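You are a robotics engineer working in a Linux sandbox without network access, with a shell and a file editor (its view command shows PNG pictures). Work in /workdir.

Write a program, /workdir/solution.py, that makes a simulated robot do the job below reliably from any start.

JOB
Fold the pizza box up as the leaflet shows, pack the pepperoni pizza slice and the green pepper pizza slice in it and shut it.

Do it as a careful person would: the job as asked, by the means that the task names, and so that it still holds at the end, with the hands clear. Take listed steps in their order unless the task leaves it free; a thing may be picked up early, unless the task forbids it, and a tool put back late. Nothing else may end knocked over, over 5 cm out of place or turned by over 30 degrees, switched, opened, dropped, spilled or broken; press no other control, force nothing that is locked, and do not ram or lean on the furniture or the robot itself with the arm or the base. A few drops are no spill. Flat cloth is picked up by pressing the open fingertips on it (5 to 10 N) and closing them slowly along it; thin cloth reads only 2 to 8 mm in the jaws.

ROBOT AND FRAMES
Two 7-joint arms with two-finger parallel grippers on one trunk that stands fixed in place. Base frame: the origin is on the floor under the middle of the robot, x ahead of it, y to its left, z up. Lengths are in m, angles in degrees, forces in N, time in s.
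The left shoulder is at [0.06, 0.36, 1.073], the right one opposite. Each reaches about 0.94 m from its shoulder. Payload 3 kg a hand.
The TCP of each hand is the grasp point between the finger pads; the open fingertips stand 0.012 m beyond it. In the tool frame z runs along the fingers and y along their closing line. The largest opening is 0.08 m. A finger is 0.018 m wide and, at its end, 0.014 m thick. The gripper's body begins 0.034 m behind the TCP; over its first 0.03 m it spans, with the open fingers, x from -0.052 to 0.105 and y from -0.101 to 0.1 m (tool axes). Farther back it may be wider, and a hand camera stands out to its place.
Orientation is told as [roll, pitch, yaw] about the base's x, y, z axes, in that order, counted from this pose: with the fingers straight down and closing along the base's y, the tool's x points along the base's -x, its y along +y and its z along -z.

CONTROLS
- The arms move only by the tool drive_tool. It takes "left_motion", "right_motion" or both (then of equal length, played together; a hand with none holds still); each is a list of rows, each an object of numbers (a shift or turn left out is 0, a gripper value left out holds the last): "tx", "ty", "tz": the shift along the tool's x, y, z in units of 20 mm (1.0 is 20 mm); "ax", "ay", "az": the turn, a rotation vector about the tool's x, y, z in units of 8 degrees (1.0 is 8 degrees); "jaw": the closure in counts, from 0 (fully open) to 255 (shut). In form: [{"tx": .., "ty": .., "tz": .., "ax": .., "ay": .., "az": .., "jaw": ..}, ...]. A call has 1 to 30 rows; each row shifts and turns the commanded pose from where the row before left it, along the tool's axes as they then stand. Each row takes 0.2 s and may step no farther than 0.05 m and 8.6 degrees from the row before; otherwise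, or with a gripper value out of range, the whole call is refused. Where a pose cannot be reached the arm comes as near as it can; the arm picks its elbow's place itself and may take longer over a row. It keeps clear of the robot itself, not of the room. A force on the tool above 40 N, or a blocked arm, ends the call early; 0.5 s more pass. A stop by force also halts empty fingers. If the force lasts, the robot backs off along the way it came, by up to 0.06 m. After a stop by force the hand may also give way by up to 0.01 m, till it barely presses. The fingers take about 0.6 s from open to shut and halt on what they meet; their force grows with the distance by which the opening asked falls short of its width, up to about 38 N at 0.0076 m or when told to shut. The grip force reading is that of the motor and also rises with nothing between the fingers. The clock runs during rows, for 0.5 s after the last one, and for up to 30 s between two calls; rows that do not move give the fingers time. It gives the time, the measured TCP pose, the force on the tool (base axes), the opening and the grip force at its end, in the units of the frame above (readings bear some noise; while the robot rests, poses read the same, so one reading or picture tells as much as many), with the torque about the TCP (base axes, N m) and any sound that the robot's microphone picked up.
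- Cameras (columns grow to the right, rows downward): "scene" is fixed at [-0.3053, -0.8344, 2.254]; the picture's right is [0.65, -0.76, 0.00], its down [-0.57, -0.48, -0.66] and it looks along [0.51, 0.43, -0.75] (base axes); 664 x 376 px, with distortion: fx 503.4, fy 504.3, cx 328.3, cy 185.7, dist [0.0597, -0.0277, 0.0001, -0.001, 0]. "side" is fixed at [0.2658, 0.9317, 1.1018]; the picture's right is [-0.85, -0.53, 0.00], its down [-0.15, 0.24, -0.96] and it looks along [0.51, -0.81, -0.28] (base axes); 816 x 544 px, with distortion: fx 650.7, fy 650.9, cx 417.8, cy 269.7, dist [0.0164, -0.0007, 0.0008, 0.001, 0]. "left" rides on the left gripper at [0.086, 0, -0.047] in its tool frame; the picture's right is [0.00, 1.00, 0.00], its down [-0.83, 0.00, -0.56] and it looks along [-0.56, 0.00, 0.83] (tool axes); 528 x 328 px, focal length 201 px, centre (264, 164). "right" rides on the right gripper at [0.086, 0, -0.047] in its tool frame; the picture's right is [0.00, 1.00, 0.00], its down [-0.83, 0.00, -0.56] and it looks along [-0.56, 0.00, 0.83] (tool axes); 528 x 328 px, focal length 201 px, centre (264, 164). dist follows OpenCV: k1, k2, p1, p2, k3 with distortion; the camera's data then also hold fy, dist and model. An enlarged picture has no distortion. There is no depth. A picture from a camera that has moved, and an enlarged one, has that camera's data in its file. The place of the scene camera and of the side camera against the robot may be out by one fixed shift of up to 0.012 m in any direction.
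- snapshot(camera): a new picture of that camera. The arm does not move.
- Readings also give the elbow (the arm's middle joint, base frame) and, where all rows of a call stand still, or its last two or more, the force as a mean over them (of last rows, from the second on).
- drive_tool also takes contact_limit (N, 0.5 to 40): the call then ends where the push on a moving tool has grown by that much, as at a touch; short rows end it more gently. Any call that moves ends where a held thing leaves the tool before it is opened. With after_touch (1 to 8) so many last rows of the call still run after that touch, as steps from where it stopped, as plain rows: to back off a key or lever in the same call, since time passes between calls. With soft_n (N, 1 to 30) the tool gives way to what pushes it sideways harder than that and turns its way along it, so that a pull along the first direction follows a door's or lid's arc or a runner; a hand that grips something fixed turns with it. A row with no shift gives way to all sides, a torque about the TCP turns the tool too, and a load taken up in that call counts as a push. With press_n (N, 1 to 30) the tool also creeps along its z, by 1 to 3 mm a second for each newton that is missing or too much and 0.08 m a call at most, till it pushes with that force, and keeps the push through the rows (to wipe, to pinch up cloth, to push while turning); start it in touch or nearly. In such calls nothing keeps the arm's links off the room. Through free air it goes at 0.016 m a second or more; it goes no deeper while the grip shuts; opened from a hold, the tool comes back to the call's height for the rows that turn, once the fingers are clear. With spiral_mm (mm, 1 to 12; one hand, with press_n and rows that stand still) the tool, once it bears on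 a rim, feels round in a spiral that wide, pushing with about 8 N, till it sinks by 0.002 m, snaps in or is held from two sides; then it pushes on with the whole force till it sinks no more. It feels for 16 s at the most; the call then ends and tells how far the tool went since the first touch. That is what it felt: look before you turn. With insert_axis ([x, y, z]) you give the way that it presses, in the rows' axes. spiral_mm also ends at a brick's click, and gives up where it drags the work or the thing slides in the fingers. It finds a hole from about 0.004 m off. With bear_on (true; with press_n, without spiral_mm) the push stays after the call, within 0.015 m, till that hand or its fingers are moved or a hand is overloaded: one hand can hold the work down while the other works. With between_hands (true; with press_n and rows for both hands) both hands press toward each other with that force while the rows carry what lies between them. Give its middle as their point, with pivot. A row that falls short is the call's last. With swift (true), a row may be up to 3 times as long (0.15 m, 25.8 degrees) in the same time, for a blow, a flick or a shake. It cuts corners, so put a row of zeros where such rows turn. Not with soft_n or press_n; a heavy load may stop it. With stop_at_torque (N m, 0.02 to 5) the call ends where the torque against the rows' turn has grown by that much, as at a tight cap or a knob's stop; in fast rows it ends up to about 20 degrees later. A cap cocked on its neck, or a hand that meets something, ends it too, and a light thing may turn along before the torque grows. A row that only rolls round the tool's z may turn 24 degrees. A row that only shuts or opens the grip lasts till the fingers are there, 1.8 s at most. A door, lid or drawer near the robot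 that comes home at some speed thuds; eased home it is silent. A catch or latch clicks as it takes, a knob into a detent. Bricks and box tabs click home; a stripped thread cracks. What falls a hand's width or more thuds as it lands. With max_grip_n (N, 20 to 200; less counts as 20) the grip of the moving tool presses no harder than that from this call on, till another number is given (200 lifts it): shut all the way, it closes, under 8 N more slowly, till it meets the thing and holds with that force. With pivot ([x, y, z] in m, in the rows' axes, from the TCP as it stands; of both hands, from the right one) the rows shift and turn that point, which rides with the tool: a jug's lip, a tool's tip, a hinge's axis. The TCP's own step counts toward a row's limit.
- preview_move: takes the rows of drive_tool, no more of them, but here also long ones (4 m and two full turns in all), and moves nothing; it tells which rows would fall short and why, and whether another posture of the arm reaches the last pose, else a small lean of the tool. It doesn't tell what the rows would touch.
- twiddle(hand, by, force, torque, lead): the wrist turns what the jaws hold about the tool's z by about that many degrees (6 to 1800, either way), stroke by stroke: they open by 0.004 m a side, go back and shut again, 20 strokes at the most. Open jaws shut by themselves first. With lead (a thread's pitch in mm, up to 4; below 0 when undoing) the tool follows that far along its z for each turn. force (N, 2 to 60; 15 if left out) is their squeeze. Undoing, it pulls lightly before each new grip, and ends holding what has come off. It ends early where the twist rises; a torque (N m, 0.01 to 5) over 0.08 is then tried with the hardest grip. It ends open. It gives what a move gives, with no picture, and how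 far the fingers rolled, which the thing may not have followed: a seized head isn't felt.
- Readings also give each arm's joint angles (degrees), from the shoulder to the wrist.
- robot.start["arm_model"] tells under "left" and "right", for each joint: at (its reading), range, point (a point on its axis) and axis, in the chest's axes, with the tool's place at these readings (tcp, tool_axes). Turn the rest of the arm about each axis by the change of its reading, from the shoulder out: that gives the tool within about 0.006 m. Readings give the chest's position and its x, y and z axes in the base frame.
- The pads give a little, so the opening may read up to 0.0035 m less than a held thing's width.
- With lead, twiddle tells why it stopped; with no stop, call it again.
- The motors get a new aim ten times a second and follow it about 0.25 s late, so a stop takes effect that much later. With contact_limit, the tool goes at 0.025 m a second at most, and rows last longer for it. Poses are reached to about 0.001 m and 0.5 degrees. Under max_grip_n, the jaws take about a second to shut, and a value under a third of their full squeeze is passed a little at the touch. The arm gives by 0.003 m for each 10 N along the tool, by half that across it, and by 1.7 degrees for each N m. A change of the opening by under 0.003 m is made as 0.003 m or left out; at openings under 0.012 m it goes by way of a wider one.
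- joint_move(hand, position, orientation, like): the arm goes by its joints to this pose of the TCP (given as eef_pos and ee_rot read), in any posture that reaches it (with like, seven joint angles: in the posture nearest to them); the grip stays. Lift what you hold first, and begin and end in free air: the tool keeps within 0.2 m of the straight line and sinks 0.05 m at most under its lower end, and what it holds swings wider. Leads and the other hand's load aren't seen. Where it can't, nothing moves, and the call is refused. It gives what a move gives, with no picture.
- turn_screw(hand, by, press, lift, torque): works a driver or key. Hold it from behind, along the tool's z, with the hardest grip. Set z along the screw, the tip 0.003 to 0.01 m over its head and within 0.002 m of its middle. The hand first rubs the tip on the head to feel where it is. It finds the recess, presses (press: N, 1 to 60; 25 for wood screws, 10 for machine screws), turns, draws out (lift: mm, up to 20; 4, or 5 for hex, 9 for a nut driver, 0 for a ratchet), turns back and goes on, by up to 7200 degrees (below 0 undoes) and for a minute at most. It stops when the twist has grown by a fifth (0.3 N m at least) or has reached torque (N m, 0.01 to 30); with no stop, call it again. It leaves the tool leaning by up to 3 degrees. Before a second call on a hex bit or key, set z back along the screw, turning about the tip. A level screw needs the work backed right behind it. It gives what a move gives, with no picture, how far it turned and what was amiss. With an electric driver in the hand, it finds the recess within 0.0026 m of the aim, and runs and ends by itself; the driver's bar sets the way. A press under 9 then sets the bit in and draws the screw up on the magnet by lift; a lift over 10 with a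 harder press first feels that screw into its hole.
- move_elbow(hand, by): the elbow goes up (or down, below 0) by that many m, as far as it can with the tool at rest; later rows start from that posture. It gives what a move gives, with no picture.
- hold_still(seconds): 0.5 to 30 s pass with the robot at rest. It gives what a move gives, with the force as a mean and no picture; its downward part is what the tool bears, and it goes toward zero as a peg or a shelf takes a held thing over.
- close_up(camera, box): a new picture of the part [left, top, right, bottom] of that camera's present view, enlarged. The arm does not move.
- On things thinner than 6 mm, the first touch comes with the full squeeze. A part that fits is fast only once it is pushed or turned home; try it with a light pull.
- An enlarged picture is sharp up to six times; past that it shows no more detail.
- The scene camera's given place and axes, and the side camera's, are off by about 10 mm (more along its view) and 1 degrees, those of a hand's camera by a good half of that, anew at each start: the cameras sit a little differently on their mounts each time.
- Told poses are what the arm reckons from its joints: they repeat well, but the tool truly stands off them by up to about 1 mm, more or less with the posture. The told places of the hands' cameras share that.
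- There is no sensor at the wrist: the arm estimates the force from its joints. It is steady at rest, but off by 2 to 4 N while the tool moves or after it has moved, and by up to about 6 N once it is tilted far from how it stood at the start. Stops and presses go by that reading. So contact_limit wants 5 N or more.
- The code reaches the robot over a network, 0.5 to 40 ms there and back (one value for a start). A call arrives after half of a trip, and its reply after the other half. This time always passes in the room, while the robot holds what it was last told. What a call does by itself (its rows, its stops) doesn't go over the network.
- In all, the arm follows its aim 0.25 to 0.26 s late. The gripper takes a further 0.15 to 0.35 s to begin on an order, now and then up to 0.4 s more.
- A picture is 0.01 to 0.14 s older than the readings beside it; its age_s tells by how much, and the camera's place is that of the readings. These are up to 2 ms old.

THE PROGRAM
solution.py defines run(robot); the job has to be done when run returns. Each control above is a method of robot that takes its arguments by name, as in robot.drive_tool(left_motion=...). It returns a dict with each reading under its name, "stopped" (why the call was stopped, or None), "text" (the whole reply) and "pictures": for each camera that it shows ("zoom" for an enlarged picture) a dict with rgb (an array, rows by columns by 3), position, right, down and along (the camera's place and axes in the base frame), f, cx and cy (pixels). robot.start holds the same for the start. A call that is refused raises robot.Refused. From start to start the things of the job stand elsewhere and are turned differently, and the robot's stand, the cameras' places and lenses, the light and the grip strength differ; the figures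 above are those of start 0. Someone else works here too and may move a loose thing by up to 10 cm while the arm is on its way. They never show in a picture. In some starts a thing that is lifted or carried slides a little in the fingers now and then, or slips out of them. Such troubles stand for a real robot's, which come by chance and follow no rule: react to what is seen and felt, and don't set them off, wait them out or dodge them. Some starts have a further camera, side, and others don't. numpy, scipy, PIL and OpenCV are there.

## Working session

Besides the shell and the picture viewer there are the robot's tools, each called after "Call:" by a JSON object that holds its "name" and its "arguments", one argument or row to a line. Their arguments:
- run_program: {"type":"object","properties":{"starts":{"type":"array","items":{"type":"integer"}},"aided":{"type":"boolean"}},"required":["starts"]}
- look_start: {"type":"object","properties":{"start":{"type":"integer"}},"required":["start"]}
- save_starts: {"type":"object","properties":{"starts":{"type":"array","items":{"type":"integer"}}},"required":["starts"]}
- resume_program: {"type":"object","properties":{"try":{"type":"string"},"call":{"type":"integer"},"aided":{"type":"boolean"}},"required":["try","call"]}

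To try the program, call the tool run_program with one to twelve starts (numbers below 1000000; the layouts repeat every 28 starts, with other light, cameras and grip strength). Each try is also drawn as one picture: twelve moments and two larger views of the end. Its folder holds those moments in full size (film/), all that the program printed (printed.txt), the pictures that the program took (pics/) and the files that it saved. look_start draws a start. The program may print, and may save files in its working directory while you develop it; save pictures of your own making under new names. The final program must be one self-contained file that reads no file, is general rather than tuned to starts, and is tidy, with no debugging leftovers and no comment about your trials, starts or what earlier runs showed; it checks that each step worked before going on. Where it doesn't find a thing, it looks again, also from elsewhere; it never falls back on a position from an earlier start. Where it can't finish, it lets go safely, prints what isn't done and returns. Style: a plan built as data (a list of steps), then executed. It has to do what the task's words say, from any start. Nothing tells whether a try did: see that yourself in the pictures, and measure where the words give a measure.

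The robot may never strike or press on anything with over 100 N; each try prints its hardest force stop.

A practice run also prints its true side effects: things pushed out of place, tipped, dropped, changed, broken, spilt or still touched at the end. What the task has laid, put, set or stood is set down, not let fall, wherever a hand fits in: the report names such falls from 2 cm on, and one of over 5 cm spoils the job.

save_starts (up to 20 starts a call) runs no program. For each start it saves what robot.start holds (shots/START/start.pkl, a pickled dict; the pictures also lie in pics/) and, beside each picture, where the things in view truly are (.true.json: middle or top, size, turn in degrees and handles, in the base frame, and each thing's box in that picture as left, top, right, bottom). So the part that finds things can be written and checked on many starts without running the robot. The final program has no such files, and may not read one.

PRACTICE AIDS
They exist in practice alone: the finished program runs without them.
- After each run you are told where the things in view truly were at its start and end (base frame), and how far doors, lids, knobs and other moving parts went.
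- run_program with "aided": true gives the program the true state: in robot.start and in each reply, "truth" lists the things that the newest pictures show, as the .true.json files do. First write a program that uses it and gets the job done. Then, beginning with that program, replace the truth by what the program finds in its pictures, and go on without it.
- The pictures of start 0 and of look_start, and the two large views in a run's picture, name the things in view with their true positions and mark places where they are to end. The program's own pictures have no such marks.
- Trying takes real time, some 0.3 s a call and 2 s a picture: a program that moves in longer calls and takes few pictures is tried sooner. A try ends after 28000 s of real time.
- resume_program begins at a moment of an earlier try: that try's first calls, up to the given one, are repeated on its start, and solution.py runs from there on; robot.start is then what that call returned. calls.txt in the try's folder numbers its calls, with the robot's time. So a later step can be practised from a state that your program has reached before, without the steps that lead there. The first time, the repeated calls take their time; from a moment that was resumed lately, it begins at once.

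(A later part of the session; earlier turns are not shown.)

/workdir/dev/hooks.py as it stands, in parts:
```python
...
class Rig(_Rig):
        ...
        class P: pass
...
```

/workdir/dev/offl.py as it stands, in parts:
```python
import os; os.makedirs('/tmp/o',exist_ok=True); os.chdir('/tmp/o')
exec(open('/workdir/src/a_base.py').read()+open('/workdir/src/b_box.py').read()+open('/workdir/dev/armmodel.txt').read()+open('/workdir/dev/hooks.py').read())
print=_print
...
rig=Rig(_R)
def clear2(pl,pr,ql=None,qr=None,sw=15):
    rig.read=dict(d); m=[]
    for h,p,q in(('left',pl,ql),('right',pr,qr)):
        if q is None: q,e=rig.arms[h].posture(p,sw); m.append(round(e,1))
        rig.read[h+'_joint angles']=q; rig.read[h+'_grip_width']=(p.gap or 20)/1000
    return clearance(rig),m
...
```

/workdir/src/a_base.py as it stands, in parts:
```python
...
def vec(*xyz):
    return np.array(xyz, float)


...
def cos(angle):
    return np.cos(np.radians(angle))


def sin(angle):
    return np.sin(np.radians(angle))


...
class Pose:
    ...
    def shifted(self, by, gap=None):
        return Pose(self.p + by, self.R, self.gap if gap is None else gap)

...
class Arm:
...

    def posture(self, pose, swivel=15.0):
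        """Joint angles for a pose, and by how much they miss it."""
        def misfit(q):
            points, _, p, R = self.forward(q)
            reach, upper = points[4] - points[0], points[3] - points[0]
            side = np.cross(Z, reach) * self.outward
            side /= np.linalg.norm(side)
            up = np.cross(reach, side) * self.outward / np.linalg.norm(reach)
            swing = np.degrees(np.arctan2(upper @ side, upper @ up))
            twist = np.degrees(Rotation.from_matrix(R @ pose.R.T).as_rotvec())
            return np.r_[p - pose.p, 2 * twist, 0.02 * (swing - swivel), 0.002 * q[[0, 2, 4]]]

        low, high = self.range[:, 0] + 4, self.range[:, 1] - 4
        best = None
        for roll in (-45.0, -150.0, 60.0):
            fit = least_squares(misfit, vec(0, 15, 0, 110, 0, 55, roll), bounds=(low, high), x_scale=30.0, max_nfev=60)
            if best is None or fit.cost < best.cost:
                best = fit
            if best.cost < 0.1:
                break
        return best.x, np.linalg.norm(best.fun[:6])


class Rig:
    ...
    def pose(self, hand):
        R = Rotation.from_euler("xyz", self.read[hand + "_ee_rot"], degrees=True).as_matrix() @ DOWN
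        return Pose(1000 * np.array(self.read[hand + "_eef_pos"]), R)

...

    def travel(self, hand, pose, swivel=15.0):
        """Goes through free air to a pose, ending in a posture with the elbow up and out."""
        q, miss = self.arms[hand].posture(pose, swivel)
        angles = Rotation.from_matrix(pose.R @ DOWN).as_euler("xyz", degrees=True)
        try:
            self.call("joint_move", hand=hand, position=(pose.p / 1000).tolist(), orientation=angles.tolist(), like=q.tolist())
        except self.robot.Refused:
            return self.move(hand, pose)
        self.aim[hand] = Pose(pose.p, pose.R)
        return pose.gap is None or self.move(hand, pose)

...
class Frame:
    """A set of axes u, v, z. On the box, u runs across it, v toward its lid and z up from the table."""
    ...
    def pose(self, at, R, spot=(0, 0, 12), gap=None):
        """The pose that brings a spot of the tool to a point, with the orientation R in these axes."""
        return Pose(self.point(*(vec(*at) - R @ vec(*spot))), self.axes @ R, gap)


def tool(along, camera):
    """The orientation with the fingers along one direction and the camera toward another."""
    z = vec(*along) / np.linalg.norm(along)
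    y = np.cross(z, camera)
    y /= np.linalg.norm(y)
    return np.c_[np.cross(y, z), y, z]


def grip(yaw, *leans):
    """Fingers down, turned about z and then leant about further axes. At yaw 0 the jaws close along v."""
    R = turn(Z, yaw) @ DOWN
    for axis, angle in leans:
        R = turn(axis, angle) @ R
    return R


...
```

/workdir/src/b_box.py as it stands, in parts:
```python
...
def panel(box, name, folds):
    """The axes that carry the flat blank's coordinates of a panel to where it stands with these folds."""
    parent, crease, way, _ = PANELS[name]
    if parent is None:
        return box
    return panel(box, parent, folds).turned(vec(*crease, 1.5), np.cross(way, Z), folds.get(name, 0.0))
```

```bash
cd /workdir && python3 - <<'EOF'
s=open('src/a_base.py').read()
s=s.replace('''    def posture(self, pose, swivel=15.0):
        """Joint angles for a pose, and by how much they miss it."""''','''    def posture(self, pose, swivel=15.0, near=None):
        """Joint angles for a pose (next to given ones, if any), and by how much they miss it."""''')
s=s.replace('''        for roll in (-45.0, -150.0, 60.0):
            fit = least_squares(misfit, vec(0, 15, 0, 110, 0, 55, roll), bounds=(low, high), x_scale=30.0, max_nfev=60)
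''','''        for guess in [vec(0, 15, 0, 110, 0, 55, roll) for roll in (-45, -150, 60)] if near is None else [near]:
            fit = least_squares(misfit, np.clip(guess, low + 0.1, high - 0.1), bounds=(low, high), x_scale=30.0, max_nfev=60)
''')
s=s.replace('''    def travel(self, hand, pose, swivel=15.0):
        """Goes through free air to a pose, ending in a posture with the elbow up and out."""
        q, miss = self.arms[hand].posture(pose, swivel)
''','''    def travel(self, hand, pose, swivel=15.0, then=()):
        """Goes through free air to a pose, ending with the elbow up and out in a posture that can go on to further poses."""
        q = None
        for each in reversed([pose, *then]):
            q, miss = self.arms[hand].posture(each, swivel, q)
''')
open('src/a_base.py','w').write(s)
EOF
cat >> dev/offl.py <<'EOF'
def trace(h,poses,sw=15):
    q=None; Q=[]; M=[]
    for p in reversed(poses):
        q,m=rig.arms[h].posture(p,sw,q); Q.append(q); M.append(m)
    Q=np.array(Q[::-1]); rg=rig.arms[h].range
    return Q,round(max(M),1),round(float(np.minimum(Q-rg[:,0],rg[:,1]-Q).min())),round(float(Q[:,5].min()))
EOF
cat > /tmp/t.py <<'EOF'
exec(open('/workdir/dev/offl.py').read())
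def wingpose(B,s,f,lam=30,St=290,cam=1):
    n=('left wing','right wing')[s>0]
    return panel(B,n,f).pose((s*105,St,1.5),tool(-(cos(lam)*V+s*sin(lam)*U),cam*V),gap=3)
for pos in ((600,250),(655,250),(655,120)):
 for th in (-30,-15,0,15,30,45):
  B=Frame((*pos,740),th); out=[]; F=B.pose((-91.5,-40,28),grip(90,(U,20)),gap=3); qF,mF=rig.arms['right'].posture(F)
  for s in (1,-1,0):
    if s: P=[wingpose(B,s,{'back wall':b,'lid':4,('left wing','right wing')[s>0]:a}) for a,b in ((0,34),(0,50),(30,50),(60,50),(97,50))]; P=[P[0].shifted(-P[0].R[:,2]*60)]+P
    else: P=[panel(B,'flap',{'back wall':35,'lid':3,'flap':a}).pose((5,349,1.5),tool(-(cos(20)*V+sin(20)*U),-U),gap=3) for a in (0,30,60,90,113)]
    Q,m,mar,j6=trace('left',P); out.append((float(m),mar,j6,min(min(clear2(p,F,q,qF)[0]) for p,q in zip(P,Q))))
  print(pos,th,round(mF,1),*out)
EOF
python3 /tmp/t.py
```

```text
(600, 250) -30 0.0 (100.7, 21, 57, 99) (0.0, 4, 36, 165) (47.7, 21, 70, 50)
(600, 250) -15 0.0 (71.3, 21, 50, 167) (0.0, 4, 24, 172) (10.0, 21, 74, 66)
(600, 250) 0 0.0 (34.4, 18, 44, 196) (0.0, 4, 11, 179) (0.0, 51, 71, 76)
(600, 250) 15 0.0 (0.0, 37, 37, 209) (0.0, 4, -29, 169) (0.0, 54, 67, 87)
(600, 250) 30 0.0 (0.0, 38, 31, 189) (0.0, 4, -8, 147) (0.0, 37, 58, 95)
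(600, 250) 45 0.0 (0.0, 26, 27, 172) (39.5, 4, -9, 119) (0.1, 18, 48, 85)
(655, 250) -30 0.0 (126.0, 21, 66, 100) (0.0, 4, 39, 165) (71.4, 21, 73, 39)
(655, 250) -15 0.0 (95.2, 21, 57, 164) (0.0, 4, 27, 176) (33.3, 21, 79, 58)
(655, 250) 0 0.0 (57.0, 18, 49, 198) (0.0, 4, 10, 167) (0.0, 39, 77, 69)
(655, 250) 15 0.0 (12.0, 19, 42, 213) (0.0, 4, -29, 143) (0.0, 58, 72, 83)
(655, 250) 30 0.0 (0.0, 49, 35, 191) (14.8, 4, -29, 144) (0.0, 46, 59, 95)
(655, 250) 45 0.0 (0.0, 37, 30, 181) (28.7, 4, 7, 118) (0.0, 28, 53, 85)
(655, 120) -30 0.0 (118.6, 20, 66, 138) (0.0, 4, 30, 175) (56.8, 21, 81, 45)
(655, 120) -15 0.0 (80.5, 19, 55, 196) (0.0, 4, 15, 193) (12.4, 21, 82, 62)
(655, 120) 0 0.0 (36.0, 16, 47, 210) (0.0, 4, -7, 158) (0.0, 52, 76, 73)
(655, 120) 15 0.0 (0.0, 39, 40, 204) (2.7, 4, -29, 154) (0.0, 55, 63, 92)
(655, 120) 30 0.0 (0.0, 47, 34, 197) (6.6, 4, 12, 126) (0.0, 36, 51, 87)
(655, 120) 45 0.0 (0.0, 35, 29, 185) (11.0, 4, 14, 105) (0.0, 17, 41, 83)
```

```bash
cd /workdir; ls; ls src dev; wc -l src/*.py dev/*.py; cat src/a_base.py
```

```text
__pycache__
dev
pics
runs
shots
solution.py
src
start0
dev:
a.png
an11.py
an12.py
armmodel.txt
b.png
e1.py
e10.py
e11.py
e12.py
e13.py
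e14.py
e15.py
e16.py
e17.py
e18.py
e19.py
e2.py
e20.py
e21.py
e22.py
e3.py
e4.py
e5.py
e6.py
e7.py
e8.py
e9.py
fitc.py
hooks.py
last.sh
lib0.py
lib1.py
mk.sh
offl.py
ops.py
ops2.py
rect.py
summ.py
t2.py
t3.py
t_ik.py
tile.py

src:
a_base.py
b_box.py
  243 src/a_base.py
   32 src/b_box.py
   19 dev/an11.py
   14 dev/an12.py
   17 dev/e1.py
   35 dev/e10.py
   17 dev/e11.py
   16 dev/e12.py
   14 dev/e13.py
    9 dev/e14.py
    8 dev/e15.py
   11 dev/e16.py
    9 dev/e17.py
   20 dev/e18.py
   16 dev/e19.py
   31 dev/e2.py
   14 dev/e20.py
   10 dev/e21.py
   15 dev/e22.py
   37 dev/e3.py
   26 dev/e4.py
   11 dev/e5.py
   34 dev/e6.py
   27 dev/e7.py
   27 dev/e8.py
   18 dev/e9.py
   37 dev/fitc.py
  115 dev/hooks.py
   98 dev/lib0.py
   27 dev/lib1.py
   34 dev/offl.py
  296 dev/ops.py
   45 dev/ops2.py
   17 dev/rect.py
   11 dev/summ.py
   11 dev/t2.py
   19 dev/t3.py
   11 dev/t_ik.py
   13 dev/tile.py
 1464 total
import cv2
import numpy as np
from scipy.optimize import least_squares
from scipy.spatial.transform import Rotation

# Lengths are in millimetres and angles in degrees, except in calls to the robot.
HANDS = ("left", "right")
U, V, Z = np.eye(3)
DOWN = np.diag([-1.0, 1.0, -1.0])


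class Trouble(Exception):
    """A step could not be done."""


def vec(*xyz):
    return np.array(xyz, float)


def turn(axis, angle):
    return Rotation.from_rotvec(np.asarray(axis, float) * np.radians(angle)).as_matrix()


def cos(angle):
    return np.cos(np.radians(angle))


def sin(angle):
    return np.sin(np.radians(angle))


def wrap(angle):
    return (angle + 180.0) % 360.0 - 180.0


class Pose:
    """A place and orientation of the TCP, and the opening of the jaws (None keeps it)."""

    def __init__(self, p, R, gap=None):
        self.p, self.R, self.gap = np.array(p, float), R, gap

    def shifted(self, by, gap=None):
        return Pose(self.p + by, self.R, self.gap if gap is None else gap)

    def towards(self, other, step, angle):
        """Poses in even steps along the straight way to another pose."""
        rv = Rotation.from_matrix(self.R.T @ other.R).as_rotvec()
        n = int(np.ceil(max(np.linalg.norm(other.p - self.p) / step, np.degrees(np.linalg.norm(rv)) / angle, 1)))
        return [Pose(self.p + (other.p - self.p) * k / n, self.R @ Rotation.from_rotvec(rv * k / n).as_matrix(), other.gap)
                for k in range(1, n + 1)]


class Arm:
    """Kinematics of one arm, used to choose postures with the elbow up and out."""

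    def __init__(self, model, chest, chest_axes, outward):
        A = np.array(chest_axes, float).T
        self.at = np.array(model["at"], float)
        self.range = np.array(model["range"], float)
        self.points = 1000 * (np.array(model["point"]) @ A.T + chest)
        self.axes = np.array(model["axis"]) @ A.T
        self.axes /= np.linalg.norm(self.axes, axis=1)[:, None]
        self.tcp = 1000 * (A @ model["tcp"] + chest)
        self.tool = Rotation.from_matrix(A @ np.array(model["tool_axes"]).T).as_matrix()
        self.outward = outward

    def forward(self, q):
        """The joints' points and axes, and the tool's place and orientation."""
        turns = Rotation.from_rotvec(self.axes * np.radians(q - self.at)[:, None]).as_matrix()
        R, t, points, axes = np.eye(3), np.zeros(3), [], []
        for step, point, axis in zip(turns, self.points, self.axes):
            points.append(R @ point + t)
            axes.append(R @ axis)
            R, t = R @ step, t + R @ (point - step @ point)
        return np.array(points), np.array(axes), R @ self.tcp + t, R @ self.tool

    def compliance(self, q):
        """How far the tool gives, in millimetres for each newton."""
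        points, axes, p, R = self.forward(np.array(q, float))
        J = np.cross(axes, (p - points) / 1000).T
        return J @ np.diag([0.45, 0.45, 0.58, 0.58, 1.0, 1.0, 1.0]) @ J.T + 0.2 * np.eye(3) + 0.12 * np.outer(R[:, 2], R[:, 2])

    def posture(self, pose, swivel=15.0, near=None):
        """Joint angles for a pose (next to given ones, if any), and by how much they miss it."""
        def misfit(q):
            points, _, p, R = self.forward(q)
            reach, upper = points[4] - points[0], points[3] - points[0]
            side = np.cross(Z, reach) * self.outward
            side /= np.linalg.norm(side)
            up = np.cross(reach, side) * self.outward / np.linalg.norm(reach)
            swing = np.degrees(np.arctan2(upper @ side, upper @ up))
            twist = np.degrees(Rotation.from_matrix(R @ pose.R.T).as_rotvec())
            return np.r_[p - pose.p, 2 * twist, 0.02 * (swing - swivel), 0.002 * q[[0, 2, 4]]]

        low, high = self.range[:, 0] + 4, self.range[:, 1] - 4
        best = None
        for guess in [vec(0, 15, 0, 110, 0, 55, roll) for roll in (-45, -150, 60)] if near is None else [near]:
            fit = least_squares(misfit, np.clip(guess, low + 0.1, high - 0.1), bounds=(low, high), x_scale=30.0, max_nfev=60)
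            if best is None or fit.cost < best.cost:
                best = fit
            if best.cost < 0.1:
                break
        return best.x, np.linalg.norm(best.fun[:6])


class Rig:
    """The two arms: keeps what they were told and what they last read."""

    def __init__(self, robot):
        self.robot = robot
        self.read = robot.start
        chest, axes = np.array(self.read["chest position"]), self.read["chest axes"]
        self.arms = {h: Arm(self.read["arm_model"][h], chest, axes, 1 if h == "left" else -1) for h in HANDS}
        self.aim = {h: self.pose(h) for h in HANDS}

    def call(self, name, **args):
        reply = getattr(self.robot, name)(**args)
        if "left_eef_pos" in reply:
            self.read = reply
        return reply

    def pose(self, hand):
        R = Rotation.from_euler("xyz", self.read[hand + "_ee_rot"], degrees=True).as_matrix() @ DOWN
        return Pose(1000 * np.array(self.read[hand + "_eef_pos"]), R)

    def force(self, hand):
        return np.array(self.read[hand + "_wrist_force"], float)

    def gap(self, hand):
        return 1000 * self.read[hand + "_grip_width"]

    def give(self, hand, push):
        """How far beyond a thing the aim has to lie for the tool to push it with this force."""
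        return self.arms[hand].compliance(self.read[hand + "_joint angles"]) @ push

    def rows(self, hand, poses):
        last, rows = self.aim[hand], []
        for pose in poses:
            shift = last.R.T @ (pose.p - last.p) / 20
            twist = np.degrees(Rotation.from_matrix(last.R.T @ pose.R).as_rotvec()) / 8
            row = {k: round(float(x), 5) for k, x in zip(("tx", "ty", "tz", "ax", "ay", "az"), (*shift, *twist))}
            if pose.gap is not None:
                row["jaw"] = float(np.clip(255 * (1 - pose.gap / 80), 0, 255))
            rows.append(row)
            last = pose
        return rows

    def line(self, hand, poses, step=40.0, angle=8.0):
        """The rows' poses from the hand's present aim through the given poses."""
        out = [self.aim[hand]]
        for pose in poses:
            out += out[-1].towards(pose, step, angle)
        return out[1:]

    def play(self, paths, **options):
        """Plays one path of poses for each given hand. False if it was cut short."""
        n = max(map(len, paths.values()))
        paths = {h: path + [path[-1]] * (n - len(path)) for h, path in paths.items()}
        for i in range(0, n, 30):
            parts = {h: path[i:i + 30] for h, path in paths.items()}
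            reply = self.call("drive_tool", **{h + "_motion": self.rows(h, part) for h, part in parts.items()}, **options)
            if reply["stopped"]:
                self.aim = {h: self.pose(h) for h in HANDS}
                return False
            if "out of reach" in reply["text"]:
                self.aim.update({h: self.pose(h) for h in paths})
                return False
            self.aim.update({h: part[-1] for h, part in parts.items()})
        return True

    def move(self, hand, *poses, step=40.0, angle=8.0, **options):
        return self.play({hand: self.line(hand, poses, step, angle)}, **options)

    def shift(self, hand, by, gap=None, step=40.0, **options):
        return self.move(hand, self.aim[hand].shifted(by, gap), step=step, **options)

    def travel(self, hand, pose, swivel=15.0, then=()):
        """Goes through free air to a pose, ending with the elbow up and out in a posture that can go on to further poses."""
        q = None
        for each in reversed([pose, *then]):
            q, miss = self.arms[hand].posture(each, swivel, q)
        angles = Rotation.from_matrix(pose.R @ DOWN).as_euler("xyz", degrees=True)
        try:
            self.call("joint_move", hand=hand, position=(pose.p / 1000).tolist(), orientation=angles.tolist(), like=q.tolist())
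        except self.robot.Refused:
            return self.move(hand, pose)
        self.aim[hand] = Pose(pose.p, pose.R)
        return pose.gap is None or self.move(hand, pose)

    def settle(self, hand, pose, axes=(1, 1, 1)):
        """Moves the aim so that the hand's reading comes to a pose along the chosen base axes."""
        error = (pose.p - self.pose(hand).p) * axes
        return np.linalg.norm(error) < 0.25 or self.shift(hand, error, step=2.0)


class Frame:
    """A set of axes u, v, z. On the box, u runs across it, v toward its lid and z up from the table."""

    def __init__(self, origin, axes):
        self.origin = np.array(origin, float)
        self.axes = axes if np.ndim(axes) else turn(Z, axes)
        self.yaw = np.degrees(np.arctan2(self.axes[1, 0], self.axes[0, 0]))

    def point(self, *at):
        return self.origin + self.axes @ vec(*at)

    def way(self, *along):
        return self.axes @ vec(*along)

    def local(self, p):
        return (np.asarray(p) - self.origin) @ self.axes

    def turned(self, about, axis, angle):
        """These axes, turned about a line through one of their points."""
        R = turn(axis, angle)
        return Frame(self.point(*(about - R @ about)), self.axes @ R)

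    def pose(self, at, R, spot=(0, 0, 12), gap=None):
        """The pose that brings a spot of the tool to a point, with the orientation R in these axes."""
        return Pose(self.point(*(vec(*at) - R @ vec(*spot))), self.axes @ R, gap)


def tool(along, camera):
    """The orientation with the fingers along one direction and the camera toward another."""
    z = vec(*along) / np.linalg.norm(along)
    y = np.cross(z, camera)
    y /= np.linalg.norm(y)
    return np.c_[np.cross(y, z), y, z]


def grip(yaw, *leans):
    """Fingers down, turned about z and then leant about further axes. At yaw 0 the jaws close along v."""
    R = turn(Z, yaw) @ DOWN
    for axis, angle in leans:
        R = turn(axis, angle) @ R
    return R


def lowest(R, gap):
    """The middle of the fingertips' lowest corner, edge or face, in tool axes."""
    corners = np.array([(x, y, 12) for x in (-9, 9) for y in (-gap / 2 - 14, gap / 2 + 14)], float)
    height = corners @ R[2]
    return corners[height < height.min() + 0.05].mean(axis=0)
```

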